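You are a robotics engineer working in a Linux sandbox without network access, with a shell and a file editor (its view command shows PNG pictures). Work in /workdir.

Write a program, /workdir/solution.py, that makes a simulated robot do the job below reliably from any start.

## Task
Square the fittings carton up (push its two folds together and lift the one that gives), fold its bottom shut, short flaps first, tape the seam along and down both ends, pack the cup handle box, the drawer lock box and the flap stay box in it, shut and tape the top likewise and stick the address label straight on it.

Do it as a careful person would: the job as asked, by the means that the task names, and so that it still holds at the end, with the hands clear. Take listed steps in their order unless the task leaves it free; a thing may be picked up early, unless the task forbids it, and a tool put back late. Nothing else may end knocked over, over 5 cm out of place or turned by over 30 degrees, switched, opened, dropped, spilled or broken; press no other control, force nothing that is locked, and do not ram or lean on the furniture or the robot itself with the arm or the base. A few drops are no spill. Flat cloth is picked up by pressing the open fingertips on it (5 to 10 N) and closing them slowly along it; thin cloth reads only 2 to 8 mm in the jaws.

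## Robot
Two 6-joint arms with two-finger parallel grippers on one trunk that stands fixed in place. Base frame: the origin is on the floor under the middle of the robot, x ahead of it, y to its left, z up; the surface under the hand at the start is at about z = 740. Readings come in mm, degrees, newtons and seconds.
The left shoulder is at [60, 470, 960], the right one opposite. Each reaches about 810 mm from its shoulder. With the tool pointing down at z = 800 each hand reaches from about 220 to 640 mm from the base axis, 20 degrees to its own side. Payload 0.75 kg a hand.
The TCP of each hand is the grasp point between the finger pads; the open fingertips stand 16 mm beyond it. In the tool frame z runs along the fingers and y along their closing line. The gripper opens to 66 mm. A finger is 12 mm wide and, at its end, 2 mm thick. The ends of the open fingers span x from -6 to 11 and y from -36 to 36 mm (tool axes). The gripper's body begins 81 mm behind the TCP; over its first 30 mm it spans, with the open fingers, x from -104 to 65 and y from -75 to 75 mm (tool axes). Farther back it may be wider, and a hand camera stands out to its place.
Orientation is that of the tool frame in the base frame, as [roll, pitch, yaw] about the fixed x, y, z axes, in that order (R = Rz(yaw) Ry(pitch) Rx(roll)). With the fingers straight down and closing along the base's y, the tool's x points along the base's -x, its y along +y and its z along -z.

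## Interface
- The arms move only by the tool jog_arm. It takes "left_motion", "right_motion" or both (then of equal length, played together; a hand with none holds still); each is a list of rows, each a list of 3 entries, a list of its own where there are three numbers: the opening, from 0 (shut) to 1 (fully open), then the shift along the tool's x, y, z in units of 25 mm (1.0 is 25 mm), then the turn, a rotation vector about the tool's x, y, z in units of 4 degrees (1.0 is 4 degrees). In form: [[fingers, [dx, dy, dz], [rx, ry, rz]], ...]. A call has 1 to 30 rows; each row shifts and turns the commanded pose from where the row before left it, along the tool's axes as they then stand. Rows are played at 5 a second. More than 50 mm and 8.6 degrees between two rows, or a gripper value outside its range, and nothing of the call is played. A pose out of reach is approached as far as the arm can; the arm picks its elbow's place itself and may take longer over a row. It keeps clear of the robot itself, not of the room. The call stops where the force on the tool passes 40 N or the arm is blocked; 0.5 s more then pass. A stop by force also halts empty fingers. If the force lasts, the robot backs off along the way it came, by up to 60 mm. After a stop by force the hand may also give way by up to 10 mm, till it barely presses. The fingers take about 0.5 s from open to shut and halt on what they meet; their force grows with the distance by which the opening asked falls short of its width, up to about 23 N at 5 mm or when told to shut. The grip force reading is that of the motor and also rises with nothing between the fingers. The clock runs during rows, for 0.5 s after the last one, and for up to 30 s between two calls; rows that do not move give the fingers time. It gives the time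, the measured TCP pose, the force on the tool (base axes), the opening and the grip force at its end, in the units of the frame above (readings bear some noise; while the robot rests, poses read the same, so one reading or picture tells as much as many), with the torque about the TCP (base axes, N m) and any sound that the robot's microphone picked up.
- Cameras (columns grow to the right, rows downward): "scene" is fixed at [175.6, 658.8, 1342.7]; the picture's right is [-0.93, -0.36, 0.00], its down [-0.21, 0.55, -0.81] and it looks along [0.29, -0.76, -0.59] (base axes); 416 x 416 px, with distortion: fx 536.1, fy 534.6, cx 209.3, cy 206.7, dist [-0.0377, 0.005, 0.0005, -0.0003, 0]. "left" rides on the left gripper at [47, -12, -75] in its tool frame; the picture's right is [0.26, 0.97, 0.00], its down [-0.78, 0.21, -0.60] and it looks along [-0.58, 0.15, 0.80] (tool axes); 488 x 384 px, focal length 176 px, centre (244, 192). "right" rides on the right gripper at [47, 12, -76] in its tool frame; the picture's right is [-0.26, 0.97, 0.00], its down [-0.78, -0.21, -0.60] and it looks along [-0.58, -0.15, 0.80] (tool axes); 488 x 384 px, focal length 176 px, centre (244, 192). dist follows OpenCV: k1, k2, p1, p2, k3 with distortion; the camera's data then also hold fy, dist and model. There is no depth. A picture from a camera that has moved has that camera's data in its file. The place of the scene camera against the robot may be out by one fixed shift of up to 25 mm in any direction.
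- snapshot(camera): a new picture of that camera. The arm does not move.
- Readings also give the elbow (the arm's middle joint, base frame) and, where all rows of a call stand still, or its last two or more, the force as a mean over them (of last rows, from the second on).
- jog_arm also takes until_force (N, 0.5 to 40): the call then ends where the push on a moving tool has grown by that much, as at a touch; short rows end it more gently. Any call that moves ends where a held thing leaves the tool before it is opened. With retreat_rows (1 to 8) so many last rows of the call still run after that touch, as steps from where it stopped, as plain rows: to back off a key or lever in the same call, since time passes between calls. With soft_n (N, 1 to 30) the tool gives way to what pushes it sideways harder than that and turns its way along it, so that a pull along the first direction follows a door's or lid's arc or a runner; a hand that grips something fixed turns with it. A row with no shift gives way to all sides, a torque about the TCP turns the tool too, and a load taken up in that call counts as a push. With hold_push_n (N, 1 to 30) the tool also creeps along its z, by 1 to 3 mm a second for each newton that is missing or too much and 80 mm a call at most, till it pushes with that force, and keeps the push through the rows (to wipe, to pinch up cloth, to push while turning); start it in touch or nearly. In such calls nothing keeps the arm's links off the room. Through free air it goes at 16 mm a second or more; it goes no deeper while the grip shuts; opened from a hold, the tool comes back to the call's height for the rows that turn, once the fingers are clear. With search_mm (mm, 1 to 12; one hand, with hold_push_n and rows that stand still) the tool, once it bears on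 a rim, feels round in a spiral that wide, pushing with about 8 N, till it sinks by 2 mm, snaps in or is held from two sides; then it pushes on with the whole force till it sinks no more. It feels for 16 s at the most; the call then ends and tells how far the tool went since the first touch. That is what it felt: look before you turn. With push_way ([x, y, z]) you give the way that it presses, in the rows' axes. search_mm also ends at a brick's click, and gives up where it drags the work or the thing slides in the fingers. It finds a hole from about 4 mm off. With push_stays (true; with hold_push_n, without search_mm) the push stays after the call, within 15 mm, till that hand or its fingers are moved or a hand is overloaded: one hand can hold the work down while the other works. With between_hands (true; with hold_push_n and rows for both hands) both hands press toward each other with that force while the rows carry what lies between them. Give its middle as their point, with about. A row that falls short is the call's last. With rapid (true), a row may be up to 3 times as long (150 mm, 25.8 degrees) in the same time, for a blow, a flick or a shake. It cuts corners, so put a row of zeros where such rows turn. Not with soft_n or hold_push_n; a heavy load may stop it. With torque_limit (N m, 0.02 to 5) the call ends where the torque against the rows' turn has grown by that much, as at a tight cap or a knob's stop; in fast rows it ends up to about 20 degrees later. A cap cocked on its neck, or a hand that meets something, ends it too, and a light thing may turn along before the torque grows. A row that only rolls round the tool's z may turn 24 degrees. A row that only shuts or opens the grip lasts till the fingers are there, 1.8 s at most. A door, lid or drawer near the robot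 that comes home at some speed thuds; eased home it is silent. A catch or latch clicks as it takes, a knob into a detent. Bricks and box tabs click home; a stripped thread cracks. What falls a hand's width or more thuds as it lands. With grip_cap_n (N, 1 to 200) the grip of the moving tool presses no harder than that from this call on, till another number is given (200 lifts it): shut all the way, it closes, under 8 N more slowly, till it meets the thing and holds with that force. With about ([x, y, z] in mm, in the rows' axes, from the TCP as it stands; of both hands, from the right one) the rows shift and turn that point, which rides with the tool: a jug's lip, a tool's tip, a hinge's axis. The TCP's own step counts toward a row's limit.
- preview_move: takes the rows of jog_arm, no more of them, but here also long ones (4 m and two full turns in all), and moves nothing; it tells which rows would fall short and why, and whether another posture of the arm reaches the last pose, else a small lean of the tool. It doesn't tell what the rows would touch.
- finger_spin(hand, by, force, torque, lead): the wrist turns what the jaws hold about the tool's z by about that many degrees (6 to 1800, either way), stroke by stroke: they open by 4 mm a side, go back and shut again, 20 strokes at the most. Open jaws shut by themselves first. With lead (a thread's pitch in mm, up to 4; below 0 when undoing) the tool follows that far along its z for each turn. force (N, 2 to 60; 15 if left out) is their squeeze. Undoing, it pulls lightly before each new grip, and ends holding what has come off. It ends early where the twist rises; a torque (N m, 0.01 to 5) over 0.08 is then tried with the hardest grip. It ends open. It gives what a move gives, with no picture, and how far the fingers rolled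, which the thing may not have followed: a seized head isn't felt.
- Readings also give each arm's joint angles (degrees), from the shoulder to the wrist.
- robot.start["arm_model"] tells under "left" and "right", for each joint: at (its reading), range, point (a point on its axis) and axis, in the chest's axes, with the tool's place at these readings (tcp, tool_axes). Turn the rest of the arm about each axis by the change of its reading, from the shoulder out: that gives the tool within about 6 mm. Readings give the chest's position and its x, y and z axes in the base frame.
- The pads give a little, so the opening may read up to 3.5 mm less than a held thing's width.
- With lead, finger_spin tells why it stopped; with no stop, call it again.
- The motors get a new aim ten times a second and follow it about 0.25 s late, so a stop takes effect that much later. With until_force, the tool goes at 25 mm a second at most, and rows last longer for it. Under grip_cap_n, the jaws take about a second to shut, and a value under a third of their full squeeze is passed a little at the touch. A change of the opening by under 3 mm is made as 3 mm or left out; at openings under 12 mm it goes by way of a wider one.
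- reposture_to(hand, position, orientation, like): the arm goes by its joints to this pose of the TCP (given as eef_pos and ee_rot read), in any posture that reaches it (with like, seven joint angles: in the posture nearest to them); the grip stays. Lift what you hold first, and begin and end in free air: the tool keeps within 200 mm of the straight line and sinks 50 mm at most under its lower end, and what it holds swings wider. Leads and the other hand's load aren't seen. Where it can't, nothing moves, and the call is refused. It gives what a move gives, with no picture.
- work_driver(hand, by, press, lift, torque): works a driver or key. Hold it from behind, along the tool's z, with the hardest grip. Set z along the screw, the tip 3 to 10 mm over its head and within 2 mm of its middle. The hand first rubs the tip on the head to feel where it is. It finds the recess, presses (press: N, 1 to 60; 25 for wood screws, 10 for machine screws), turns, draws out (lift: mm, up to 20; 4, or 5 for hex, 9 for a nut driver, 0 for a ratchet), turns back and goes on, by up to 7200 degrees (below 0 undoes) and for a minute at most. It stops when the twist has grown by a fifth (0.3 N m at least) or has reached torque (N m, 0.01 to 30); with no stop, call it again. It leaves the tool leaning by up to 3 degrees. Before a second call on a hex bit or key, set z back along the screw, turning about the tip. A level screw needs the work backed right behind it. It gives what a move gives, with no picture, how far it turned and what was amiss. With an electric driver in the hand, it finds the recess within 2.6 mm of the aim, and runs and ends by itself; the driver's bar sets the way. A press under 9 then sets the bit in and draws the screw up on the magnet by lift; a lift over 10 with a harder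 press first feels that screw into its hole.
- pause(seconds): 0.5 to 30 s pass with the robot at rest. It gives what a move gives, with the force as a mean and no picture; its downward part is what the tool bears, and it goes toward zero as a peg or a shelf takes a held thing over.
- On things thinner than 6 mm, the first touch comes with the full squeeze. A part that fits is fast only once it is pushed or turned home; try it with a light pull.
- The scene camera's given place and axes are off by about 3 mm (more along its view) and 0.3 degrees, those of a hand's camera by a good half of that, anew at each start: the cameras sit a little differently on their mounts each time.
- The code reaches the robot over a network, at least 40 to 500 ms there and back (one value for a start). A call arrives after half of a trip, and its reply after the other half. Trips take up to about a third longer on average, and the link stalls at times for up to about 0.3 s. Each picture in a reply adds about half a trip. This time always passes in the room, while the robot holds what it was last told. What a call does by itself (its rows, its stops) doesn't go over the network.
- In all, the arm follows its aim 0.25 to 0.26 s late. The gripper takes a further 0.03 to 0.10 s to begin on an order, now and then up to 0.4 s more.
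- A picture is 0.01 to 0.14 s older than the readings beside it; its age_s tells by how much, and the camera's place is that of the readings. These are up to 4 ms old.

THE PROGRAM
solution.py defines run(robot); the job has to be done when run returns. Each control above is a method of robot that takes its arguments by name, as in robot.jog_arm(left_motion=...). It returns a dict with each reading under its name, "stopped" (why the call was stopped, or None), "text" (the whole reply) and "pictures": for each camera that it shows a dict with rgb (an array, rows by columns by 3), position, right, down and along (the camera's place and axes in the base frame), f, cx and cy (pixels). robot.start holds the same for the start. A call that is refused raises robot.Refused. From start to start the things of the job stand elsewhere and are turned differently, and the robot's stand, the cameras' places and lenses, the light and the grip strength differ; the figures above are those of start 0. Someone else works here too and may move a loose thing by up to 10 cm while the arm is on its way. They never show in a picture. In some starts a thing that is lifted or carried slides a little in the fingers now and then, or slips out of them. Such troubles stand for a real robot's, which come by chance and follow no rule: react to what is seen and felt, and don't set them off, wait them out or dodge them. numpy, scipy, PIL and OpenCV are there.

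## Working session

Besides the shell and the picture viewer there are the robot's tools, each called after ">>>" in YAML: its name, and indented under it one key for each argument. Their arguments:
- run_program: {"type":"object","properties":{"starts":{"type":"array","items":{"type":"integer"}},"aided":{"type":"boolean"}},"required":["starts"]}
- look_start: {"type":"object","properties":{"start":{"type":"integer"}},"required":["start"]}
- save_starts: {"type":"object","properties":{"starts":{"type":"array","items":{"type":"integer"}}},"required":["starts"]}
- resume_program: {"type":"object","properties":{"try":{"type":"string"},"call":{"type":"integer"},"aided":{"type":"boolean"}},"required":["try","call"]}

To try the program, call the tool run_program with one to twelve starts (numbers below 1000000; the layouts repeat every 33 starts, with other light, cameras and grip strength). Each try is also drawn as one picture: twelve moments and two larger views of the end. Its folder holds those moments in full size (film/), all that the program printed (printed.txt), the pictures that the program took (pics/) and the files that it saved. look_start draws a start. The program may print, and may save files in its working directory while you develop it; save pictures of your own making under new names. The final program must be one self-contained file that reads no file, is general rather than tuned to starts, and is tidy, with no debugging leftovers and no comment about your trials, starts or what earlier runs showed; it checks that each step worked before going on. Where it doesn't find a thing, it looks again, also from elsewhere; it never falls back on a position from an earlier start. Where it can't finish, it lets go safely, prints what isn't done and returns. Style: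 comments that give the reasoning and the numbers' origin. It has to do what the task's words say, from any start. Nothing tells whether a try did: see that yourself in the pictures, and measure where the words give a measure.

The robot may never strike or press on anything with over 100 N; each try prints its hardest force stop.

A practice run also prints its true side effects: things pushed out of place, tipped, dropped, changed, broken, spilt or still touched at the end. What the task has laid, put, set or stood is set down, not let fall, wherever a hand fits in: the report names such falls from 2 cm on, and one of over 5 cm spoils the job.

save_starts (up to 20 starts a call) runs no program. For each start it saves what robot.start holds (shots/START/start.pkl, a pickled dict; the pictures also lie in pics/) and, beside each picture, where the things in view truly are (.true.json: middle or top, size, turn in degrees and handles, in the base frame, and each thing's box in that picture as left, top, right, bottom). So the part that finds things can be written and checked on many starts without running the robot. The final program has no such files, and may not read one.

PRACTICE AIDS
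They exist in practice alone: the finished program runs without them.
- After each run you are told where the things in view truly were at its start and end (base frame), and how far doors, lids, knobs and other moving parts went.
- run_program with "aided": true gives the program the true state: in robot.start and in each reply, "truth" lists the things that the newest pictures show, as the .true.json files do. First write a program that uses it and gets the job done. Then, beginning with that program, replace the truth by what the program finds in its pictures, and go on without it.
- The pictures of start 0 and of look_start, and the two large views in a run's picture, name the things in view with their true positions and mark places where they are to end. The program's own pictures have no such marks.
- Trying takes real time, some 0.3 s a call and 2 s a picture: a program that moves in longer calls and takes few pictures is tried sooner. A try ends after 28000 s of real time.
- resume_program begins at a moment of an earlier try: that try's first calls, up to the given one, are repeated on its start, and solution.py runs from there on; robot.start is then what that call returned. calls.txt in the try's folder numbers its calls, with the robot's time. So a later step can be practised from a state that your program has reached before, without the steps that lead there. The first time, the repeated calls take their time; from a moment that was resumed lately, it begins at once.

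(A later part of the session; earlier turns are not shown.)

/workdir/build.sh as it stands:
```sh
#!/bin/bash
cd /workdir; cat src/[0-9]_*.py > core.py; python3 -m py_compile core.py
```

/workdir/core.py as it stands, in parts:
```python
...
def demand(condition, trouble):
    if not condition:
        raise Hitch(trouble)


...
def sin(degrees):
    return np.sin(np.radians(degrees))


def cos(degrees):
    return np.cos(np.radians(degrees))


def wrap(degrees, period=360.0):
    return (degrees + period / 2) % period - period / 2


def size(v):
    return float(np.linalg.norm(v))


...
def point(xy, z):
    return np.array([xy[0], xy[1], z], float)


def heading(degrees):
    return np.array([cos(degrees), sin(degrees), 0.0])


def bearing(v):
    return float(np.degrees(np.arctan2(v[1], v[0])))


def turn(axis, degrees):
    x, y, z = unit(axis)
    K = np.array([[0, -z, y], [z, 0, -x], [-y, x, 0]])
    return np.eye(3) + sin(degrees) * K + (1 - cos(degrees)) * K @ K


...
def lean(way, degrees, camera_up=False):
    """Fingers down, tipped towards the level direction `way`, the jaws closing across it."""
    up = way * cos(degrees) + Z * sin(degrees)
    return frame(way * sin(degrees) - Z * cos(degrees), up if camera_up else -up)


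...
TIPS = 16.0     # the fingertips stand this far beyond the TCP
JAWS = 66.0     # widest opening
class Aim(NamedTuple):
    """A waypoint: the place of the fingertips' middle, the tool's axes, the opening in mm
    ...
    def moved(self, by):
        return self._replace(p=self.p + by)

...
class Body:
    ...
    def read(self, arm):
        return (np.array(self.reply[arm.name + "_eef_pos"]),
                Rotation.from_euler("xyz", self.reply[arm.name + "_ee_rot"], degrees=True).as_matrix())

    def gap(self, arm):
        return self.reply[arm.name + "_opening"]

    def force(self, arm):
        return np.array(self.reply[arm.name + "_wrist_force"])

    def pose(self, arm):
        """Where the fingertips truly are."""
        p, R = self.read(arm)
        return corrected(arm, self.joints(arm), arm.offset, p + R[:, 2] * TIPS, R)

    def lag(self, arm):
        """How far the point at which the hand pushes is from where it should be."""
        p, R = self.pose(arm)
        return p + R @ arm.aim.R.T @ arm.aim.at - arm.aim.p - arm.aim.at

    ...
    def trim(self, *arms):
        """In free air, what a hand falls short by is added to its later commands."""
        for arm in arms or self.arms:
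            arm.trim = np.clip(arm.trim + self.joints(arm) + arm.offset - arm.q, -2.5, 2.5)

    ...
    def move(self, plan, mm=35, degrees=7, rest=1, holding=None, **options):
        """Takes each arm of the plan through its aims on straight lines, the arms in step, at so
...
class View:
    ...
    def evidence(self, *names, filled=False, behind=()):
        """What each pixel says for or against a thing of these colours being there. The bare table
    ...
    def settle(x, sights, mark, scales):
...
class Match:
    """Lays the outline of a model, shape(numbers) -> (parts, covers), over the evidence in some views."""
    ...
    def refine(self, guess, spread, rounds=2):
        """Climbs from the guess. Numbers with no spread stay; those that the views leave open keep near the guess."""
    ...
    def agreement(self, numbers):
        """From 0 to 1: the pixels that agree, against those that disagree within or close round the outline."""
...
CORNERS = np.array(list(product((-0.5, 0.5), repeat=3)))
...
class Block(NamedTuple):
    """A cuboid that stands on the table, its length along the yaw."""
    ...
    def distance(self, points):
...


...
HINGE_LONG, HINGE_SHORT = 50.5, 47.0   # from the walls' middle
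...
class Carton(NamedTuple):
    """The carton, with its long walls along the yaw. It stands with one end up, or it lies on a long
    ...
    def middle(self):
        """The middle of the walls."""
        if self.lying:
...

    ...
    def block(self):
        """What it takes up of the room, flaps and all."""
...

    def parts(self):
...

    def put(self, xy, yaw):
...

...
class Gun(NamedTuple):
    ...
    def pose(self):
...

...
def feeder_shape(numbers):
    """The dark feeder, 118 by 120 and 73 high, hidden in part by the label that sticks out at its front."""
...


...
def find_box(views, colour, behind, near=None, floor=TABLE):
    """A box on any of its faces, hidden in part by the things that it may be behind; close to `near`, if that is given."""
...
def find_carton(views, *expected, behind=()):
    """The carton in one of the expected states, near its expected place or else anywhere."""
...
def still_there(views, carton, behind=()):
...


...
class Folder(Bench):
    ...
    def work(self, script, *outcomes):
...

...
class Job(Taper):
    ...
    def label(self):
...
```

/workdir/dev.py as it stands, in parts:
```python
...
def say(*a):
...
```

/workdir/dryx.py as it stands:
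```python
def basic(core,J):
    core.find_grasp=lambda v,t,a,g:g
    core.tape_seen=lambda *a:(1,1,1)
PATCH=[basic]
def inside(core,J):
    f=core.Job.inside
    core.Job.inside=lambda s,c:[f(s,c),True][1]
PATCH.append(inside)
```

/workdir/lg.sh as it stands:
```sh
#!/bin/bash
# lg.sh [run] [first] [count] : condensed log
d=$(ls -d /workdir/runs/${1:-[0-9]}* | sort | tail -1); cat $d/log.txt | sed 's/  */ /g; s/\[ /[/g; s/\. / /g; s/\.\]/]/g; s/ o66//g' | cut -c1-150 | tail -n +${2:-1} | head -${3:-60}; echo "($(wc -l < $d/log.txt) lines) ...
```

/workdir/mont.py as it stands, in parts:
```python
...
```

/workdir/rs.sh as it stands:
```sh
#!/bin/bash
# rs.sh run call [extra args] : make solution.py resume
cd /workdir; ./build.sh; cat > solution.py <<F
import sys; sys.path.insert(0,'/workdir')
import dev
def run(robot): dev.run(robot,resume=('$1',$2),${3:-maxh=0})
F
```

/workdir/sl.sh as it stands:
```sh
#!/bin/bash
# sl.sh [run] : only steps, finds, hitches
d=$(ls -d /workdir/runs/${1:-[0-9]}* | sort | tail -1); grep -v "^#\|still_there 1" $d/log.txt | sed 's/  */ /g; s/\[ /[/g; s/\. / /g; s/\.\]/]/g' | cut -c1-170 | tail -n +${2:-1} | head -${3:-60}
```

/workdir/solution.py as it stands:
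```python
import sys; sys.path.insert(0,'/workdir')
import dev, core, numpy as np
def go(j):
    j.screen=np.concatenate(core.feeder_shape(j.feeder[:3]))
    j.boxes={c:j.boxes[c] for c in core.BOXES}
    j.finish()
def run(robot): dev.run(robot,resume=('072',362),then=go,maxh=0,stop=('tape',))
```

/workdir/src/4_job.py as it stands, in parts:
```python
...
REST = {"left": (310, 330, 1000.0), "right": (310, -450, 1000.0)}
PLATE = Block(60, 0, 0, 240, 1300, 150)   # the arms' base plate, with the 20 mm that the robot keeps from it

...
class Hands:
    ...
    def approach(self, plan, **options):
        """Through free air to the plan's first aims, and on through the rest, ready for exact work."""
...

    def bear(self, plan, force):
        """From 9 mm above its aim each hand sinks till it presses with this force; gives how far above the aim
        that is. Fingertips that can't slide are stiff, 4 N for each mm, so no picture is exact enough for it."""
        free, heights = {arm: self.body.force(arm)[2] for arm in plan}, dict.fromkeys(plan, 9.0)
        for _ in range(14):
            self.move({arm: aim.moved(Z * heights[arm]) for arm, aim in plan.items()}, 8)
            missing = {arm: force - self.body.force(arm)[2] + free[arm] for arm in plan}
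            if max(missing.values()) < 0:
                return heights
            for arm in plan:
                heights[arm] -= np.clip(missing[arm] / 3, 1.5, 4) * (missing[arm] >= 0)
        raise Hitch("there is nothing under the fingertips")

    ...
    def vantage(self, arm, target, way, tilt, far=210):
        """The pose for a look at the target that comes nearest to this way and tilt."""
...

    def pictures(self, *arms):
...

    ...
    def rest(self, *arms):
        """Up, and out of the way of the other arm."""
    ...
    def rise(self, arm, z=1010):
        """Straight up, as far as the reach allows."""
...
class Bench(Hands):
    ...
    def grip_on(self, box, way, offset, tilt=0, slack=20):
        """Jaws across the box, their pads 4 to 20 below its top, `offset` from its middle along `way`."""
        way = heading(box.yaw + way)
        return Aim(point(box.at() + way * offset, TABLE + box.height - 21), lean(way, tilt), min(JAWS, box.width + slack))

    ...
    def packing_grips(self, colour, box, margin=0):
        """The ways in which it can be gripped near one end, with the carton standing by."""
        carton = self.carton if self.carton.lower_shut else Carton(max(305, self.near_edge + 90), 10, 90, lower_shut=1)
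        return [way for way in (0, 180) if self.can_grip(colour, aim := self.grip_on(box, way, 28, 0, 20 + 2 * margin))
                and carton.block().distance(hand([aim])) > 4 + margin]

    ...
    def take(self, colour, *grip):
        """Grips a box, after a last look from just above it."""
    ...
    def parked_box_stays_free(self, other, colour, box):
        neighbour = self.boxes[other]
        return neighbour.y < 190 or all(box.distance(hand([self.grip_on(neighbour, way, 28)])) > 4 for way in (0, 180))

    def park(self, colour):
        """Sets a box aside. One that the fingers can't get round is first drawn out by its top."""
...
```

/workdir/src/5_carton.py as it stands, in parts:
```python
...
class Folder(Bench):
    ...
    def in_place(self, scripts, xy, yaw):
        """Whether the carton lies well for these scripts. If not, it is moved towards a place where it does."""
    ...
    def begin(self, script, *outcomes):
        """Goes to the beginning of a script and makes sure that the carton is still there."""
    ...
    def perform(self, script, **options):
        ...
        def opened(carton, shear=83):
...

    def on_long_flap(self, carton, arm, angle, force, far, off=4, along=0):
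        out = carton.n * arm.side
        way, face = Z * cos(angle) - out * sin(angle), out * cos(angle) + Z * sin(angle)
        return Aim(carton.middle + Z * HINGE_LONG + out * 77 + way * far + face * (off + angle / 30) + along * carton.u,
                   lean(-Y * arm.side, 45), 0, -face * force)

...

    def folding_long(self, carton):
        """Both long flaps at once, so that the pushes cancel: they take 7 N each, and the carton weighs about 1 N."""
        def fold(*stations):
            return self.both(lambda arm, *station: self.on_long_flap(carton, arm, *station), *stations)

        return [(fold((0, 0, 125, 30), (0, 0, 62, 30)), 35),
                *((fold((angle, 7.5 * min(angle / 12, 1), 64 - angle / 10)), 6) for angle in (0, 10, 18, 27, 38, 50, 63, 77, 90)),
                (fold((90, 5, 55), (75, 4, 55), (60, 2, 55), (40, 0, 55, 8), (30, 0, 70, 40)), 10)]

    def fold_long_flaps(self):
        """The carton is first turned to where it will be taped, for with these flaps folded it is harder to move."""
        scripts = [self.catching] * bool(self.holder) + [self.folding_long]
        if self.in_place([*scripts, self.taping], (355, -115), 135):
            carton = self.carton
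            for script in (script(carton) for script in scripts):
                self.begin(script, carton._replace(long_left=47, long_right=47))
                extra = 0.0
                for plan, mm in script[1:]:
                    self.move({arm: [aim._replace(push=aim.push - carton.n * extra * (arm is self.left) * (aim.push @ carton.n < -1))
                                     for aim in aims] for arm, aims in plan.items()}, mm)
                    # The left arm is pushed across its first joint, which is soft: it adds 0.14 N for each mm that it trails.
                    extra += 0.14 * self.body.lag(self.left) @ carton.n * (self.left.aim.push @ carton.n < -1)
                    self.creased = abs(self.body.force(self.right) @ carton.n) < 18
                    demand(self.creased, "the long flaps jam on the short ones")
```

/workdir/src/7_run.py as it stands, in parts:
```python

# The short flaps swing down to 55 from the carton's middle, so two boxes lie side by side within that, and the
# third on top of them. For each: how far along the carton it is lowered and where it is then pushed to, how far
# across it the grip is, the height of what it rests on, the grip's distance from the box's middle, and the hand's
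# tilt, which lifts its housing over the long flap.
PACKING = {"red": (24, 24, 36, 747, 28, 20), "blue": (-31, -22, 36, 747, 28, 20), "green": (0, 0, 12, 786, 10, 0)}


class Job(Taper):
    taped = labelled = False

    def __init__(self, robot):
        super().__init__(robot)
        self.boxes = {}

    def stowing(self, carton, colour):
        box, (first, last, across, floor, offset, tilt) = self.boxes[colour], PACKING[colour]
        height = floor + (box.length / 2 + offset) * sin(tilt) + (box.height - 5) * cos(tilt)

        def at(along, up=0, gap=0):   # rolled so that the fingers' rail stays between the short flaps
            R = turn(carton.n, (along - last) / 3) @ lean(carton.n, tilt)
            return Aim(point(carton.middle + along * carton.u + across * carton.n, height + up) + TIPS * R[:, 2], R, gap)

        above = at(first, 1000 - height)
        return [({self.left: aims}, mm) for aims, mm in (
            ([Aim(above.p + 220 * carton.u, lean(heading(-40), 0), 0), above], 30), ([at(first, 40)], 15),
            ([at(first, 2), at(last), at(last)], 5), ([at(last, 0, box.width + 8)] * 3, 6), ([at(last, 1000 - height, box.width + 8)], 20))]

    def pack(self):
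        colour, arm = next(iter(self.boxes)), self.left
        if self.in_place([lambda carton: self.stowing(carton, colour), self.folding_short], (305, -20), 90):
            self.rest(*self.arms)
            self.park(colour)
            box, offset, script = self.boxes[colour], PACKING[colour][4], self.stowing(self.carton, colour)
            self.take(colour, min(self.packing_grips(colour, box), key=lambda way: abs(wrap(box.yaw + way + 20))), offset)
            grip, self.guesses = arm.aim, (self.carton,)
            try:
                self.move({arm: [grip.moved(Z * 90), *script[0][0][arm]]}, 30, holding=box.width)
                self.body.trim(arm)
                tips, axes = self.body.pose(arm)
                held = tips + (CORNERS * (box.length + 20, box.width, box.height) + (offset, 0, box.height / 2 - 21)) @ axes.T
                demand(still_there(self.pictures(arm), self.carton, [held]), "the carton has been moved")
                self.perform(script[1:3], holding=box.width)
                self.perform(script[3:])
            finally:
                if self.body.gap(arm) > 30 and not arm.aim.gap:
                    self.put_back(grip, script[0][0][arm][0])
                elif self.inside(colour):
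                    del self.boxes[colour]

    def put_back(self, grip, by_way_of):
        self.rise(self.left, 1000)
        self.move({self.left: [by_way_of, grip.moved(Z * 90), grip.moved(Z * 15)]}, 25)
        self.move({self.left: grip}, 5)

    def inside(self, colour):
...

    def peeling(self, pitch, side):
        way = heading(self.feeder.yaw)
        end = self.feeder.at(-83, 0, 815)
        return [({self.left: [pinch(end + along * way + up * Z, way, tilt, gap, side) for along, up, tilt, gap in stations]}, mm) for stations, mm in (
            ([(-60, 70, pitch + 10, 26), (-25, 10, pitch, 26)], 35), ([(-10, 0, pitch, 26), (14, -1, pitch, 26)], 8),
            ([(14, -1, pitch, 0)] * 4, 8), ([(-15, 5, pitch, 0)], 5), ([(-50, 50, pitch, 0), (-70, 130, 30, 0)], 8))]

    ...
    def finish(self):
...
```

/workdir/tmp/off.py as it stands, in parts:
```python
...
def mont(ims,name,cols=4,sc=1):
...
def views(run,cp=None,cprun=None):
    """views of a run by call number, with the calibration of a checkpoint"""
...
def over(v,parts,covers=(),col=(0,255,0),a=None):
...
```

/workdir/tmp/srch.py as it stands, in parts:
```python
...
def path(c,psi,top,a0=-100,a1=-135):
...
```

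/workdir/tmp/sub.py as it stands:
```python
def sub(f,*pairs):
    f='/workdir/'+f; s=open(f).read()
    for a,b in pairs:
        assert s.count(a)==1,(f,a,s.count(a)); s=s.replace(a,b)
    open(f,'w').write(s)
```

```bash
cd /workdir && cat > tmp/t1.py <<'EOF'
from off import *
job,V=views('077',429)
T=V[432].truth
l,r=T['fittings carton left wall'],T['fittings carton right wall']
print(l['centre'],r['centre'],T['fittings carton front top flap']['centre'] if 'fittings carton front top flap' in T else '',T['fittings carton back wall']['centre'],[ (k,T[k].get('now')) for k in T if 'top' in k])
c=Carton(305,-5,88.5,lower_shut=1)
for ids in ([386,387],[386],[387],[384],[406],[429],[435,436],[435],[436],[384,386,387]):
    vs=[V[i] for i in ids]
    m=Match(vs,[v.evidence('card') for v in vs],lambda c:(Carton(*c).parts(),))
    n=m.refine(c,(6,6,3,0,0,0,0,0,0),3); n2=m.refine(n,(4,4,2,3,2,2,2,0,0),3); print(ids,n[:3],round(m.agreement(n),2),n2[:7],round(m.agreement(n2),2))
c=Carton(305.4,-4.9,88.5,lower_shut=1)
mont([over(V[i],c.parts()) for i in (386,387,384)],'a',3,1)
EOF
cd tmp && python3 t1.py
```

```text
[308.0, 105.0, 792.0] [305.0, -119.0, 792.0] [383.0, -5.0, 881.0] [230.0, -9.0, 792.0] [('fittings carton back top flap', -0.2), ('fittings carton left top flap', 1.5), ('fittings carton right top flap', -0.3), ('fittings carton front top flap', 0.4)]
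[386, 387] [305.3  -4.8  88.5] 0.96 [305.7  -6.8  89.1  88.    5.   -3.6  -0.3] 0.96
[386] [305.9  -3.4  89.3] 0.98 [305.9  -3.   89.3  90.5   0.4  -0.6  -0.4] 0.98
[387] [304.3  -8.3  87.6] 0.94 [304.5  -8.1  88.7  88.3   4.5  -3.   -1.9] 0.94
[384] [308.7  -8.1  90. ] 0.96 [309.1  -7.9  89.7  87.8   0.6  -0.8   2.8] 0.97
[406] [308.1  -9.7  89.6] 0.91 [309.1  -9.   88.9  86.9   1.5  -1.6   3. ] 0.93
[429] [308.6  -9.9  89.9] 0.89 [309.3  -9.2  89.   87.3   1.4  -1.7   3. ] 0.91
[435, 436] [308.6  -8.1  88.8] 0.91 [308.2  -8.1  89.4  87.6   1.6   0.9  -0. ] 0.92
[435] [312.5  -8.5  91.4] 0.98 [312.5  -8.5  91.4  90.   -0.    0.    0. ] 0.98
[436] [301.3  -8.4  93.7] 0.86 [301.3  -8.5  93.8  89.9   0.8   0.3   1.3] 0.86
[384, 386, 387] [305.6  -8.3  88.5] 0.96 [306.9  -8.3  88.3  87.3   0.8  -1.3   1. ] 0.97
```

View /workdir/tmp/a.png

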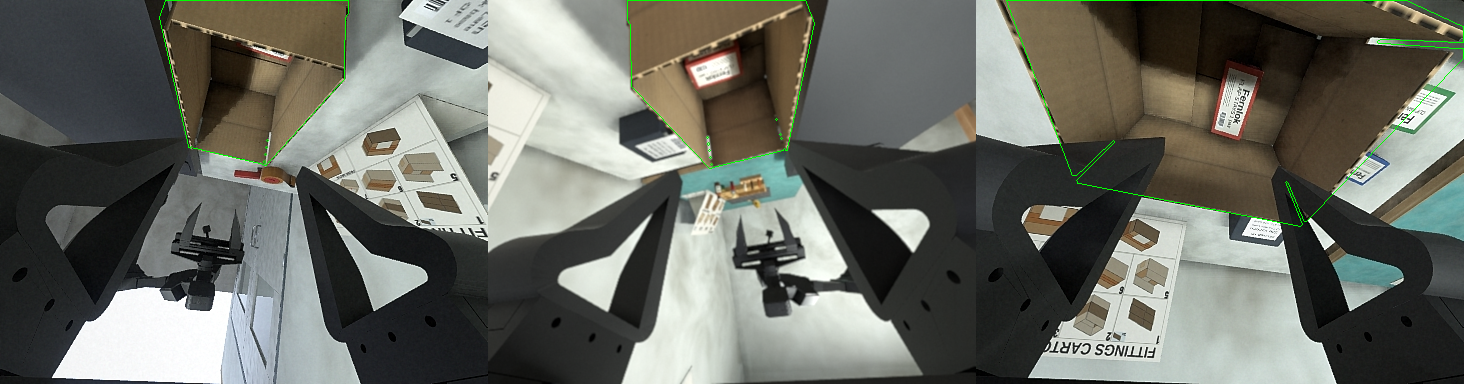

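```bash
cd /workdir && cat > tmp/e1.py <<'EOF'
import sys; sys.path.insert(0,'/workdir/tmp')
from sub import sub
s=open('/workdir/src/7_run.py').read()
s=s.replace('"red": (24, 24, 36, 747, 28, 20), "blue": (-31, -22, 36','"red": (27, 27, 36, 747, 28, 20), "blue": (-30, -19, 36')
a=s.index('    def stowing'); b=s.index('    def peeling')
s=s[:a]+'''    def stowing(self, carton, colour):
        box, (first, last, across, floor, offset, tilt) = self.boxes[colour], PACKING[colour]
        height = floor + (box.length / 2 + offset) * sin(tilt) + (box.height - 5) * cos(tilt)

        def at(along, up=0, gap=0):   # rolled so that the fingers' rail stays between the short flaps
            R = turn(carton.n, (along - last) / 4) @ lean(carton.n, tilt)
            return Aim(point(carton.middle + along * carton.u + across * carton.n, height + up) + TIPS * R[:, 2], R, gap)

        above, free = at(first, 1000 - height), box.width + 8
        return [({self.left: aims}, mm) for aims, mm in (
            ([Aim(above.p + 220 * carton.u, lean(heading(-40), 0), 0), above], 30), ([at(first, 45)], 15), ([at(first, 8)], 6),
            ([at(first, 2), at(last), at(last)], 4), ([at(last, 0, free)] * 3, 6), ([at(last, 1000 - height, free)], 20))]

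    def look_inside(self, colour):
        """The box, if it is in the carton. Both short flaps show from above, which places the carton best along its length."""
        carton, arm = self.carton, self.left
        self.rest(self.right)
        self.rise(arm, 944)
        views = self.look({arm: self.vantage(arm, carton.middle, bearing(carton.n), 5, 150)})
        self.carton = carton.put(carton.middle + carton.u * ((find_carton(views, carton).middle - carton.middle) @ carton.u), carton.yaw)
        with suppress(Hitch):
            box = find_box(views, colour, self.screen, floor=PACKING[colour][3])
            return box if carton.block().distance(box.at()) == 0 else None

    def stow(self, colour):
        arm = self.left
        self.rest(arm)
        self.park(colour)
        box, offset, script = self.boxes[colour], PACKING[colour][4], self.stowing(self.carton, colour)
        self.take(colour, min(self.packing_grips(colour, box), key=lambda way: abs(wrap(box.yaw + way + 20))), offset)
        grip, (outside, above), self.guesses = arm.aim, script[0][0][arm], (self.carton,)
        try:
            self.move({arm: [grip.moved(Z * 90), outside, above]}, 30, holding=box.width)
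            self.body.trim(arm)
            tips, axes = self.body.pose(arm)
            held = tips + (CORNERS * (box.length + 20, box.width, box.height) + (offset, 0, box.height / 2 - 21)) @ axes.T
            demand(still_there(self.pictures(arm), self.carton, [held]), "the carton has been moved")
            for plan, mm in script[1:3]:
                self.move(plan, mm, holding=box.width)
                self.settle(arm)
        except Hitch:
            if self.body.gap(arm) > box.width - 9:
                self.rise(arm, 1000)
                self.move({arm: [outside, grip.moved(Z * 90), grip.moved(Z * 15)]}, 25)
                self.move({arm: grip}, 5)
            raise
        self.perform(script[3:])

    def centre(self, box):
        """The top box has 8 mm to spare from either short flap: it is gripped again and moved to the middle."""
        arm, carton = self.left, self.carton
        way = heading(carton.yaw - 90 + wrap(box.yaw - carton.yaw + 90, 180))
        grip = Aim(box.at(z=765 + box.height) + way * (12 - (box.at() - carton.middle) @ carton.n), lean(way, 0), JAWS)
        goal = Aim(point(carton.middle + 12 * carton.n, grip.p[2]), lean(carton.n, 0), 0)
        self.guesses = (carton,)
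        self.approach({arm: [grip.moved(Z * 140), grip.moved(Z * 30)]}, mm=15)
        self.move({arm: grip}, 8)
        self.grip(arm)
        self.move({arm: [grip.moved(Z * 6).opened(0), goal.moved(Z * 6)]}, 4)
        self.settle(arm)
        self.move({arm: [goal, *[goal.opened(JAWS)] * 3]}, 4)
        self.move({arm: goal.moved(Z * 140).opened(JAWS)}, 20)

    def pack(self):
        colour = next(iter(self.boxes))
        if self.in_place([lambda carton: self.stowing(carton, colour), self.folding_short], (305, -20), 90):
            box, carton = self.look_inside(colour), self.carton
            if not box:
                self.stow(colour)
            elif colour == "green" and 3.5 < abs((box.at() - carton.middle) @ carton.u) < 25 and self.centrings < 3:
                self.centrings += 1
                self.centre(box)
            else:
                del self.boxes[colour]

'''+s[b:]
s=s.replace("    taped = labelled = False\n","    taped = labelled = False\n    centrings = 0\n")
open('/workdir/src/7_run.py','w').write(s)
sub('src/4_job.py',('''    def bear(self''','''    def settle(self, arm):
        """In free air: friction leaves a hand up to 5 mm off its aim, which is asked for again till it is there."""
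        for _ in range(3):
            if size(self.body.lag(arm)) > 1.5:
                self.body.trim(arm)
                self.move({arm: arm.aim})

    def bear(self'''))
s=open('/workdir/src/5_carton.py').read()
a=s.index('    def on_long_flap')
s=s[:a]+'''    def folding_long(self, carton):
        """Both long flaps at once, so that the pushes cancel: they take 7 N each, and the carton weighs about 1 N.
        But a short flap that stands over 8 degrees high jams them. Then one hand holds that flap level, and the
        carton with it, while the other folds a long flap over it and holds that for the second one."""
        holder, other = self.holder, self.arms[self.holder is self.left]

        def on_flap(arm, angle, force, far, off=4):
            out = carton.n * arm.side
            way, face = Z * cos(angle) - out * sin(angle), out * cos(angle) + Z * sin(angle)
            return Aim(carton.middle + Z * HINGE_LONG + out * 77 + way * far + face * (off + angle / 30), lean(-Y * arm.side, 45), 0, -face * force)

        def fold(arms, *stations):
            return {arm: [on_flap(arm, *station) for station in stations] for arm in arms}

        def folding(*arms):
            return [(fold(arms, (angle, 7.5 * min(angle / 12, 1), 64 - angle / 10)), 6) for angle in (0, 10, 18, 27, 38, 50, 63, 77, 90)]

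        def hold(*stations):
            return {holder: [Aim(carton.middle + (80 * carton.u + 25 * carton.n) * holder.side + Z * (HINGE_SHORT + 2 + up),
                                 lean(-carton.u * holder.side, 25), 0, -force * Z) for up, force in stations]}

        ready = (0, 0, 125, 30), (0, 0, 62, 30)
        leaving = fold(self.arms, (90, 5, 55), (75, 4, 55), (60, 2, 55), (40, 0, 55, 8), (30, 0, 70, 40)), 10
        if not holder:
            return [(fold(self.arms, *ready), 35), *folding(*self.arms), leaving]
        return [(hold((110, 0), (45, 0)) | fold([other], *ready), 35), (hold((15, 0), (0, 18)), 6),
                *folding(other), (fold([other], (90, 18, 55)), 6),
                (hold((0, 0), (110, 0)), 20), (fold([holder], *ready), 35), *folding(holder), leaving]

    def fold_long_flaps(self):
        """The carton is first turned to where it will be taped, for with these flaps folded it is harder to move."""
        if self.in_place([self.folding_long, self.taping], (355, -115), 135):
            script, n, extra = self.folding_long(self.carton), self.carton.n, 0.0
            self.begin(script, self.carton._replace(long_left=47, long_right=47))
            for plan, mm in script[1:]:
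                self.move({arm: [aim._replace(push=aim.push - n * extra * (arm is self.left) * (aim.push @ n < -1)) for aim in aims]
                           for arm, aims in plan.items()}, mm)
                # The left arm is pushed across its first joint, which is soft: it adds 0.14 N for each mm that it trails.
                extra += 0.14 * self.body.lag(self.left) @ n * (self.left.aim.push @ n < -1)
                self.creased = abs(self.body.force(self.right) @ n) < 18
                demand(self.creased, "the long flaps jam on the short ones")
'''
open('/workdir/src/5_carton.py','w').write(s)
EOF
python3 tmp/e1.py && ./build.sh && python3 - <<'EOF'
s=open('/workdir/dryx.py').read()
s=s[:s.index('def inside')]+'''def inside(core,J):
    f,g=core.Job.look_inside,core.Job.stow
    def look(s,c):
        f(s,c)
        if c in s.__dict__.setdefault('done',set()): return s.boxes[c]._replace(x=s.carton.x,y=s.carton.y+5*(not s.centrings),yaw=2)
    def stow(s,c): g(s,c); s.done.add(c)
    core.Job.look_inside=look; core.Job.stow=stow
PATCH.append(inside)
'''
open('/workdir/dryx.py','w').write(s)
EOF
for h in none left right; do HIGH=$h python3 dry2.py 30 2>&1 | tail -8; done
```

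```text
30 ok {'t': 983, 'calls': 357, 'pics': 128, 'rep': 11} cpu 7
30 ok {'t': 1008, 'calls': 370, 'pics': 128, 'rep': 11} cpu 7
30 ok {'t': 1008, 'calls': 370, 'pics': 128, 'rep': 11} cpu 7
```

```bash
cd /workdir && ./rs.sh 077 441 "maxh=0,stop=('label',)"
```

```text
(no output)
```

>>> resume_program:
  try: "077_start30"
  call: 441
  aided: true

```text
start 30: the program ran to its end; ended at 756 s after 13 calls; force stops 1, the hardest at 54 N; side effects: carton locks was dropped, not set down; drawer lock box was let fall 5 cm into its place; picture: runs/078_start30/film.png
truly, at the start (base frame, mm): fittings carton middle [380.0, -155.0, 742.0], turned -90.0 degrees; cup handle box middle [278.0, 141.0, 761.0], turned -115.0 degrees; fittings carton inside top [335.0, -155.0, 818.0], turned -90.0 degrees; drawer lock box middle [369.0, 248.0, 760.0], turned -100.0 degrees; flap stay box middle [473.0, 21.0, 757.0], turned 179.0 degrees; address label middle [505.0, 140.0, 815.0], turned -90.0 degrees; fittings carton left bottom flap middle [295.0, -120.0, 748.0], turned to 0.0 degrees (shut 90.0, open 0.0); fittings carton left wall middle [380.0, -120.0, 748.0], turned to 2.0 degrees (shut 90.0, open 0.0); fittings carton front bottom flap middle [291.0, -155.0, 742.0], turned to 0.0 degrees (shut 90.0, open 0.0); fittings carton left top flap middle [465.0, -120.0, 748.0], turned to 0.0 degrees (shut 90.0, open 0.0); fittings carton front top flap middle [469.0, -155.0, 742.0], turned to 0.0 degrees (shut 90.0, open 0.0); fittings carton back bottom flap middle [291.0, -305.0, 751.0], turned to 0.0 degrees (shut 90.0, open 0.0); fittings carton back wall middle [380.0, -305.0, 751.0], turned to 178.0 degrees (shut 90.0, open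 0.0); label feeder middle [531.0, 140.0, 777.0], turned -90.0 degrees; fittings carton right bottom flap middle [295.0, -340.0, 744.0], turned to -0.0 degrees (shut 90.0, open 0.0); fittings carton right wall middle [380.0, -340.0, 744.0], turned to 2.0 degrees (shut 90.0, open 0.0)
truly, at the end (base frame, mm): fittings carton middle [383.0, -5.0, 792.0], turned -91.0 degrees; cup handle box middle [273.0, 231.0, 761.0], turned -90.0 degrees; fittings carton inside top [307.0, -4.0, 748.0], turned -91.0 degrees; drawer lock box middle [363.0, 207.0, 760.0], turned -106.0 degrees; flap stay box middle [324.0, 18.0, 764.0], turned -1.0 degrees; address label middle [505.0, 140.0, 815.0], turned -90.0 degrees; fittings carton back top flap middle [230.0, -9.0, 881.0], turned to -0.2 degrees (shut 90.0, open 0.0); fittings carton right top flap middle [305.0, -119.0, 877.0], turned to -0.3 degrees (shut 90.0, open 0.0); fittings carton left top flap middle [308.0, 104.0, 877.0], turned to 1.5 degrees (shut 90.0, open 0.0); fittings carton front top flap middle [383.0, -5.0, 881.0], turned to 0.4 degrees (shut 90.0, open 0.0); fittings carton back wall middle [230.0, -9.0, 792.0], turned to 92.5 degrees (shut 90.0, open 0.0); fittings carton right wall middle [305.0, -119.0, 792.0], turned to 87.5 degrees (shut 90.0, open 0.0); fittings carton left wall middle [308.0, 105.0, 792.0], turned to 87.5 degrees (shut 90.0, open 0.0); fittings carton right bottom flap middle [304.0, -80.0, 746.0], turned to 89.9 degrees (shut 90.0, open 0.0); fittings carton back bottom flap middle [268.0, -9.0, 742.0], turned to 90.1 degrees (shut 90.0, open 0.0); fittings carton front bottom flap middle [345.0, -4.0, 742.0], turned to 90.2 degrees (shut 90.0, open 0.0)
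truly, parts that move: fittings carton left bottom flap turns from 90 (shut) to 0 (open) degrees: 0 at the start, 0 to 89.9 on the way, 89.8 at the end; fittings carton left wall turns from 90 (shut) to 0 (open) degrees: 2 at the start, 2 to 87.5 on the way, 87.5 at the end; fittings carton front bottom flap turns from 90 (shut) to 0 (open) degrees: 0 at the start, 0 to 90.2 on the way, 90.2 at the end; fittings carton left top flap turns from 90 (shut) to 0 (open) degrees: 0 at the start, 0 to 2 on the way, 1.5 at the end; fittings carton front top flap turns from 90 (shut) to 0 (open) degrees: 0 at the start, 0 to 0.4 on the way, 0.4 at the end; fittings carton back bottom flap turns from 90 (shut) to 0 (open) degrees: 0 at the start, 0 to 90.1 on the way, 90.1 at the end; fittings carton back wall turns from 90 (shut) to 0 (open) degrees: 178 at the start, 92.5 to 178 on the way, 92.5 at the end; fittings carton right bottom flap turns from 90 (shut) to 0 (open) degrees: -0 at the start, -0 to 89.9 on the way, 89.9 at the end
next step: row 13 (row 13: joint 5 at its end (1 is at the shoulder); short by 4.0 mm and 3.0 degrees)
```

```bash
cd /workdir && ./sl.sh; ./lg.sh 078 14 34
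```

```text
== CP 441 t739
 find_carton [307.4 -11.3 88.3 90 0 0 0 0 1 ] agree 0.95 backB=90 backW=92 frontB=90 leftB=90 leftT=2 leftW=88 rightW=88
== STEP fold_short_flaps
== CP 453 t753
 left hand out of reach, row 13 (row 13: joint 5 at its end (1 is at the shoulder); short by 4.0 mm and 3.0 degrees)
== HITCH Hitch('row 13 (row 13: joint 5 at its end (1 is at the shoulder); short by 4.0 mm and 3.0 degrees)')
== stopped
 left hand out of reach, row 13 (row 13: joint 5 at its end (1 is at the shoulder); short by 4.0 mm and 3.0 degrees)
#454 t756 l [292 343 1041] e[0 0 0] F[-2 1 -1] | r [175 -108 1077] e[0 0 0] F[0 0 -2]
== HITCH Hitch('row 13 (row 13: joint 5 at its end (1 is at the shoulder); short by 4.0 mm and 3.0 degrees)')
== stopped
(17 lines)
```

```bash
cd /workdir && ls runs/078_start30 runs/078_start30/film; sed -n 394,402p runs/078_start30/calls.txt | cut -c1-200; sed -n 394,402p runs/077_start30/calls.txt | cut -c1-200; grep -n -i "stop\|thud" runs/078_start30/calls.txt | cut -c1-200 | head
```

```text
runs/078_start30:
calls.pkl
calls.txt
cp
film
film.png
log.txt
my
pics
printed.txt
solution.py

runs/078_start30/film:
00_597s.png
01_597s.png
02_630s.png
03_630s.png
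04_664s.png
05_664s.png
06_700s.png
07_700s.png
08_739s.png
09_739s.png
10_756s.png
11_756s.png
394 651.6 s jog_arm
395 652.6 s jog_arm
396 654.2 s jog_arm
397 656.0 s jog_arm
398 657.7 s jog_arm
399 657.8 s snapshot
400 660.9 s jog_arm
401 662.4 s jog_arm
402 664.2 s jog_arm
394 651.6 s jog_arm
395 652.6 s jog_arm
396 654.2 s jog_arm
397 656.0 s jog_arm
398 660.9 s jog_arm
399 660.9 s snapshot
400 664.1 s jog_arm
401 667.1 s jog_arm
402 668.5 s jog_arm
```

```bash
cd /workdir && python3 mont.py tmp/a.png 0.7 3 runs/078_start30/film/{02_630s,04_664s,06_700s}.png; diff <(cut -d' ' -f1,2 runs/078_start30/calls.txt | head -441 | awk '{print $1, $2-p; p=$2}') <(cut -d' ' -f1,2 runs/077_start30/calls.txt | head -441| awk '{print $1, $2-p; p=$2}') | grep '^[<>]' | sort -k2n | awk '{if($2==k && ($3-v>0.5||v-$3>0.5)) print k,v,$3; k=$2; v=$3}' | head; ls runs/078_start30/pics | head
```

```text
398 1.7 4.9
401 1.5 3
407 2.9 4
410 2.2 4
430 3.5 4.1
505_left.json
505_left.png
506_right.json
506_right.png
510_left.json
510_left.png
511_right.json
511_right.png
```

View /workdir/tmp/a.png

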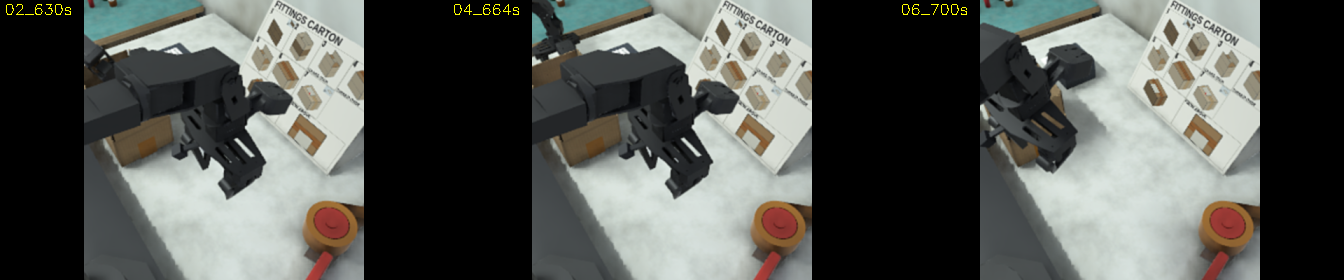

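```bash
cd /workdir && cat > tmp/e1.py <<'EOF'
import sys; sys.path.insert(0,'/workdir/tmp')
from sub import sub
s=open('/workdir/src/7_run.py').read()
a=s.index('# The short flaps swing'); b=s.index('class Job')
s=s[:a]+'''# The short flaps swing down to 55 from the carton's middle, so two boxes lie side by side within that, and the
# third on top of them. For each: how far along the carton it is lowered and where it is then pushed to, how far
# across it the fingertips are, the height of what it rests on, and the hand's tilt, which lifts its housing
# over the long flap. The box is let go with its lower end on the floor.
PACKING = {"red": (27, 27, 32, 747, 25), "blue": (-30, -19, 32, 747, 25), "green": (0, 0, 15, 787, 8)}


'''+s[b:]
open('/workdir/src/7_run.py','w').write(s)
sub('src/7_run.py',('''        box, (first, last, across, floor, offset, tilt) = self.boxes[colour], PACKING[colour]
        height = floor + (box.length / 2 + offset) * sin(tilt) + (box.height - 5) * cos(tilt)
''','''        box, (first, last, across, floor, tilt) = self.boxes[colour], PACKING[colour]
        height = floor + (box.length / 2 + OFF_MIDDLE) * sin(tilt) + (box.height - DEPTH) * cos(tilt)
'''),
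('height + up) + TIPS * R[:, 2], R, gap)','height + up), R, gap)'),
('at(first, 1000 - height), box','at(first, 985 - height), box'),('at(last, 1000 - height, free)','at(last, 985 - height, free)'),
('box, offset, script = self.boxes[colour], PACKING[colour][4], self','box, script = self.boxes[colour], self'),
('box.yaw + way + 20))), offset)','box.yaw + way + 20))), OFF_MIDDLE)'),
('(offset, 0, box.height / 2 - 21)','(OFF_MIDDLE, 0, box.height / 2 - DEPTH)'),
('self.rise(arm, 1000)\n                self.move({arm: [outside','self.rise(arm, 985)\n                self.move({arm: [outside'))
sub('src/4_job.py',('''        """Jaws across the box, their pads 4 to 20 below its top, `offset` from its middle along `way`."""''','''        """Jaws across the box, `offset` from its middle along `way`."""'''),
('TABLE + box.height - 21)','TABLE + box.height - DEPTH)'),
('self.grip_on(box, way, 28, 0, 20 + 2 * margin)','self.grip_on(box, way, OFF_MIDDLE, 0, 20 + 2 * margin)'),
('self.grip_on(neighbour, way, 28)','self.grip_on(neighbour, way, OFF_MIDDLE)'),
('"""The ways in which it can be gripped near one end, with the carton standing by."""','"""The ways in which it can be gripped for packing, with the carton standing by."""'),
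('PLATE = Block(','DEPTH, OFF_MIDDLE = 25.0, 12.0   # the fingertips on a box: below its top, and from its middle when it is packed\nPLATE = Block('))
EOF
python3 tmp/e1.py && ./build.sh && python3 dry2.py 30 | tail -5;  cat > solution.py <<'EOF'
import sys; sys.path.insert(0,'/workdir')
import dev, core, numpy as np
f=core.Job.fold_short_flaps
def fold_short_flaps(s): f(s); dev.say('holder',s.holder and s.holder.name); s.holder=s.left
core.Job.fold_short_flaps=fold_short_flaps
def go(j):
    j.screen=np.concatenate(core.feeder_shape(j.feeder[:3]))
    j.boxes={c:j.boxes[c] for c in core.BOXES}
    j.finish()
def run(robot): dev.run(robot,resume=('072',362),then=go,maxh=1,stop=('label',))
EOF
```

```text
30 ok {'t': 953, 'calls': 349, 'pics': 125, 'rep': 11} cpu 7
```

>>> resume_program:
  try: "072_start30"
  call: 362
  aided: true

```text
start 30: the program ran to its end; ended at 967 s after 205 calls; force stops 0; side effects: none; picture: runs/079_start30/film.png
truly, at the start (base frame, mm): fittings carton middle [380.0, -155.0, 742.0], turned -90.0 degrees; cup handle box middle [278.0, 141.0, 761.0], turned -115.0 degrees; fittings carton inside top [335.0, -155.0, 818.0], turned -90.0 degrees; drawer lock box middle [369.0, 248.0, 760.0], turned -100.0 degrees; flap stay box middle [473.0, 21.0, 757.0], turned 179.0 degrees; address label middle [505.0, 140.0, 815.0], turned -90.0 degrees; fittings carton left bottom flap middle [295.0, -120.0, 748.0], turned to 0.0 degrees (shut 90.0, open 0.0); fittings carton left wall middle [380.0, -120.0, 748.0], turned to 2.0 degrees (shut 90.0, open 0.0); fittings carton front bottom flap middle [291.0, -155.0, 742.0], turned to 0.0 degrees (shut 90.0, open 0.0); fittings carton left top flap middle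 [465.0, -120.0, 748.0], turned to 0.0 degrees (shut 90.0, open 0.0); fittings carton front top flap middle [469.0, -155.0, 742.0], turned to 0.0 degrees (shut 90.0, open 0.0); fittings carton back bottom flap middle [291.0, -305.0, 751.0], turned to 0.0 degrees (shut 90.0, open 0.0); fittings carton back wall middle [380.0, -305.0, 751.0], turned to 178.0 degrees (shut 90.0, open 0.0); label feeder middle [531.0, 140.0, 777.0], turned -90.0 degrees; fittings carton right bottom flap middle [295.0, -340.0, 744.0], turned to -0.0 degrees (shut 90.0, open 0.0); fittings carton right wall middle [380.0, -340.0, 744.0], turned to 2.0 degrees (shut 90.0, open 0.0)
truly, at the end (base frame, mm): fittings carton middle [408.0, -57.0, 792.0], turned -44.0 degrees; address label middle [505.0, 140.0, 815.0], turned -90.0 degrees; fittings carton right top flap middle [408.0, -166.0, 839.0], turned to 90.0 degrees (shut 90.0, open 0.0); fittings carton left top flap middle [304.0, -61.0, 839.0], turned to 90.0 degrees (shut 90.0, open 0.0); fittings carton right wall middle [436.0, -192.0, 792.0], turned to 87.8 degrees (shut 90.0, open 0.0); fittings carton back top flap middle [331.0, -143.0, 843.0], turned to 90.2 degrees (shut 90.0, open 0.0); fittings carton left wall middle [276.0, -36.0, 792.0], turned to 87.8 degrees (shut 90.0, open 0.0); fittings carton front top flap middle [381.0, -84.0, 843.0], turned to 90.3 degrees (shut 90.0, open 0.0); fittings carton back wall middle [304.0, -171.0, 792.0], turned to 92.1 degrees (shut 90.0, open 0.0); leaflet middle [739.0, -230.0, 873.0], turned -90.0 degrees; label feeder middle [531.0, 140.0, 777.0], turned -90.0 degrees; red tape gun middle [500.0, -583.0, 769.0], turned 15.0 degrees
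truly, parts that move: fittings carton left bottom flap turns from 90 (shut) to 0 (open) degrees: 0 at the start, 0 to 89.9 on the way, 89.7 at the end; fittings carton left wall turns from 90 (shut) to 0 (open) degrees: 2 at the start, 2 to 87.9 on the way, 87.8 at the end; fittings carton front bottom flap turns from 90 (shut) to 0 (open) degrees: 0 at the start, 0 to 90.2 on the way, 90.1 at the end; fittings carton left top flap turns from 90 (shut) to 0 (open) degrees: 0 at the start, 0 to 160.7 on the way, 90 at the end; fittings carton front top flap turns from 90 (shut) to 0 (open) degrees: 0 at the start, 0 to 90.3 on the way, 90.3 at the end; fittings carton back bottom flap turns from 90 (shut) to 0 (open) degrees: 0 at the start, 0 to 90.1 on the way, 90 at the end; fittings carton back wall turns from 90 (shut) to 0 (open) degrees: 178 at the start, 92.1 to 178 on the way, 92.1 at the end; fittings carton right bottom flap turns from 90 (shut) to 0 (open) degrees: -0 at the start, -0 to 89.9 on the way, 89.7 at the end
```

```bash
cd /workdir && sed -i 's/backB=90 //; s/XX//' sl.sh && sed -i 's#| cut -c1-170#| sed -E "s/ (back|front|left|right)B=(90|89)//g; s/ (left|right)W=[0-9]+//g" | cut -c1-170#' sl.sh && ./sl.sh
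```

```text
== CP 362 t599
 find_carton [305.6 -5.1 88.4 90 0 0 0 0 1 ] agree 0.98 backW=92
== STEP pack
 find_carton [304 -7.7 92.5 90 0 0 0 0 1 ] agree 0.98 in[307 -4 748] -91 backW=92
 find_box FAILED the flap stay box isn't to be seen [np.float64(0.0)]
 find_box [485.1 275.9 180.6 90 45 35 ] agree 0.95 red true [484.0, 277.0, 757.0] 1.0 0
 find_box [484.7 275.4 180.7 90 45 35 ] agree 0.98 red true [484.0, 277.0, 757.0] 1.0 0
== CP 390 t646
 find_carton [306.2 -4.9 88.7 90 0 0 0 0 1 ] agree 0.95 backW=92
== STEP pack
 find_carton [309.6 -8.6 90.4 90 0 0 0 0 1 ] agree 0.96 in[307 -4 748] -91 backW=92
 find_box [330.3 16 -2.6 90 45 35 ] agree 0.94 red true [330.0, 18.0, 764.0] -2.0 6
== CP 396 t657
== STEP pack
 find_carton [306.8 -9.5 88.7 90 0 0 0 0 1 ] agree 0.96 in[307 -4 748] -91 backW=92
 find_box [347 198.5 76 52 40 85 ] agree 0.64 blue true [369.0, 248.0, 760.0] -100.0 0
 find_box [371.4 247.5 260.1 85 52 40 ] agree 0.94 blue true [369.0, 248.0, 760.0] -100.0 0
 find_box [370.1 247.5 259.7 85 52 40 ] agree 0.98 blue true [369.0, 248.0, 760.0] -100.0 0
== CP 423 t699
 find_carton [305.9 -4.1 88.7 90 0 0 0 0 1 ] agree 0.92 backW=92
== STEP pack
 find_carton [309.3 -8.8 89.9 90 0 0 0 0 1 ] agree 0.92 in[307 -4 748] -91 backW=92
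 find_box [328.1 -31.8 -3 85 52 40 ] agree 0.94 blue true [325.0, -31.0, 766.0] -2.0 5
== CP 429 t711
== STEP pack
 find_carton [306.5 -8.8 88.6 90 0 0 0 0 1 ] agree 0.92 in[307 -4 748] -91 backW=92
 find_box FAILED the cup handle box isn't to be seen [np.float64(0.3837108013937282)]
 find_box [275.6 230.3 270.6 100 55 42 ] agree 0.93 green true [273.0, 231.0, 761.0] -90.0 0
 find_box [273.4 230.4 270.3 100 55 42 ] agree 0.98 green true [273.0, 231.0, 761.0] -90.0 0
== CP 458 t753
 find_carton [306 -4.2 89 90 0 0 0 0 1 ] agree 0.89 backW=92 leftT=1
== STEP pack
 find_carton [304.4 -7.8 94.1 90 0 0 0 0 1 ] agree 0.89 backW=92 leftT=1
 find_box [310.4 -8.3 -2.7 100 55 42 ] agree 0.96 green true [309.0, -8.0, 805.0] -3.0 6
== CP 464 t765
== STEP fold_short_flaps
holder None
== CP 473 t782
 find_carton [308.8 -2.5 88.1 90 88 0 0 0 1 ] agree 0.91 backW=92 leftT=87 rightT=86
== STEP fold_long_flaps
== CP 485 t803
 find_carton [354.5 -113.9 135.1 90 88 0 0 0 1 ] agree 0.90 in[354 -112 748] -44 backW=93 leftT=87 rightT=86
== STEP fold_long_flaps
== CP 515 t847
 find_carton [353.9 -112.2 135.9 90 88 53.8 45.9 0 1 ] agree 0.95 in[354 -112 748] -44 backT=53 backW=92 frontT=47 leftT=88 rightT=89
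== STEP tape
 find_gun [410.2 -615.5 16.8 1 ] agree 0.95 true [408.0, -615.0, 769.0] 17.0 0
 find_grasp [39.4 0 -11.2] [-0 -5.2 0 ] agree 0.97 handle [475 -228 1020] true [472.0, -229.0, 1025.0] 49.0 93
 heard rip
 heard snap, rip
 heard rip
 heard rip, rip
 heard rip, rip, rip, rip
 heard rip
 heard rip
 heard rip, snap, rip
 heard snap
 find_grasp [39.4 0 -15 ] [-0 -10 0] agree 0.96 handle [509 -273 1121] true [509.0, -271.0, 1124.0] 105.0 91
 find_carton [354.1 -113.1 135.4 90 88 90 90 0 1 ] agree 0.98 in[354 -112 748] -44 backT=90 backW=92 frontT=90 leftT=90 rightT=90
 tape_seen [1 1 1] agree 0.98 true [414.0, -623.0, 769.0] 15.0 0
```

```bash
cd /workdir && tail -3 runs/079_start30/log.txt | cut -c1-100; grep -B2 -A1 "snap" runs/079_start30/log.txt | sed 's/  */ /g' | cut -c1-100; cat tmp/tp.py; CP=$(grep "== CP" runs/079_start30/log.txt | tail -1 | cut -d' ' -f3); cd tmp; python3 tp.py 079 $CP
```

```text
== CP 567  t966
== STEP label
== stopped
#539 t897 r [ 471 -210 985] e[-4 2 -4] F[ 7 -1 -4] o22
#540 t898 r [ 468 -208 985] e[-2 -1 -4] F[ 8 -2 -3] o22
 heard snap, rip
#541 t900 r [ 468 -208 1035] e[-6 0 -4] F[ 4 -4 -6] o23
--
#552 t927 r [180 72 967] e[ 0 -5 -4] F[-5 8 -6] o22
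#553 t928 r [183 69 967] e[-2 -3 -4] F[-4 10 -4] o23
 heard rip, snap, rip
#554 t931 r [183 69 928] e[-2 -3 -3] F[-5 3 -2] o23
#555 t934 r [244 10 977] e[-7 9 8] F[-6 9 2] o23
 heard snap
#556 t939 r [ 519 -257 1082] e[ 1 -5 0] F[-4 -1 -7] o22
import sys; sys.path.insert(0,'/workdir/tmp')
from off import *
run=sys.argv[1]; cp=sys.argv[2]; job,V=views(run,cp); c=job.carton
ims=[]
for n in sorted(V)[-2:] if len(sys.argv)<4 else map(int,sys.argv[3:]):
    v=V[n]
    s=np.arange(-200,200,.5); a=np.arange(-80,80,.5)
    along=np.clip(s,-113,113); down=np.abs(s-along)
    g=c.top+along[None,:,None]*c.u-down[None,:,None]*Z+a[:,None,None]*c.n
    px=v.pixels(g).astype(np.float32)
    im=cv2.remap(v.rgb,px,None,cv2.INTER_CUBIC); im[160,::6]=255; im[::6,[174,626]]=255; ims.append(im)
mont(ims,'a',1)
```

View /workdir/tmp/a.png

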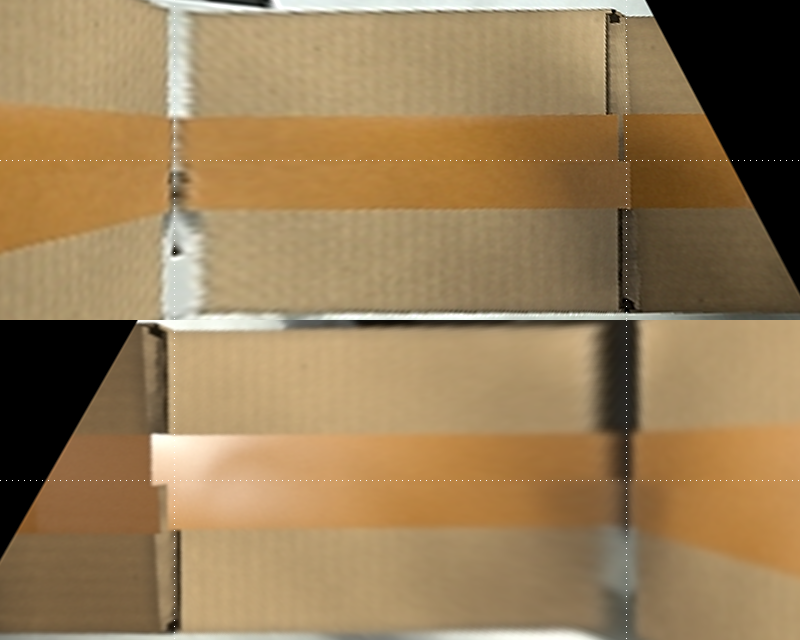

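```bash
cd /workdir
./rs.sh 079 567 "maxh=0"
```

```text
(no output)
```

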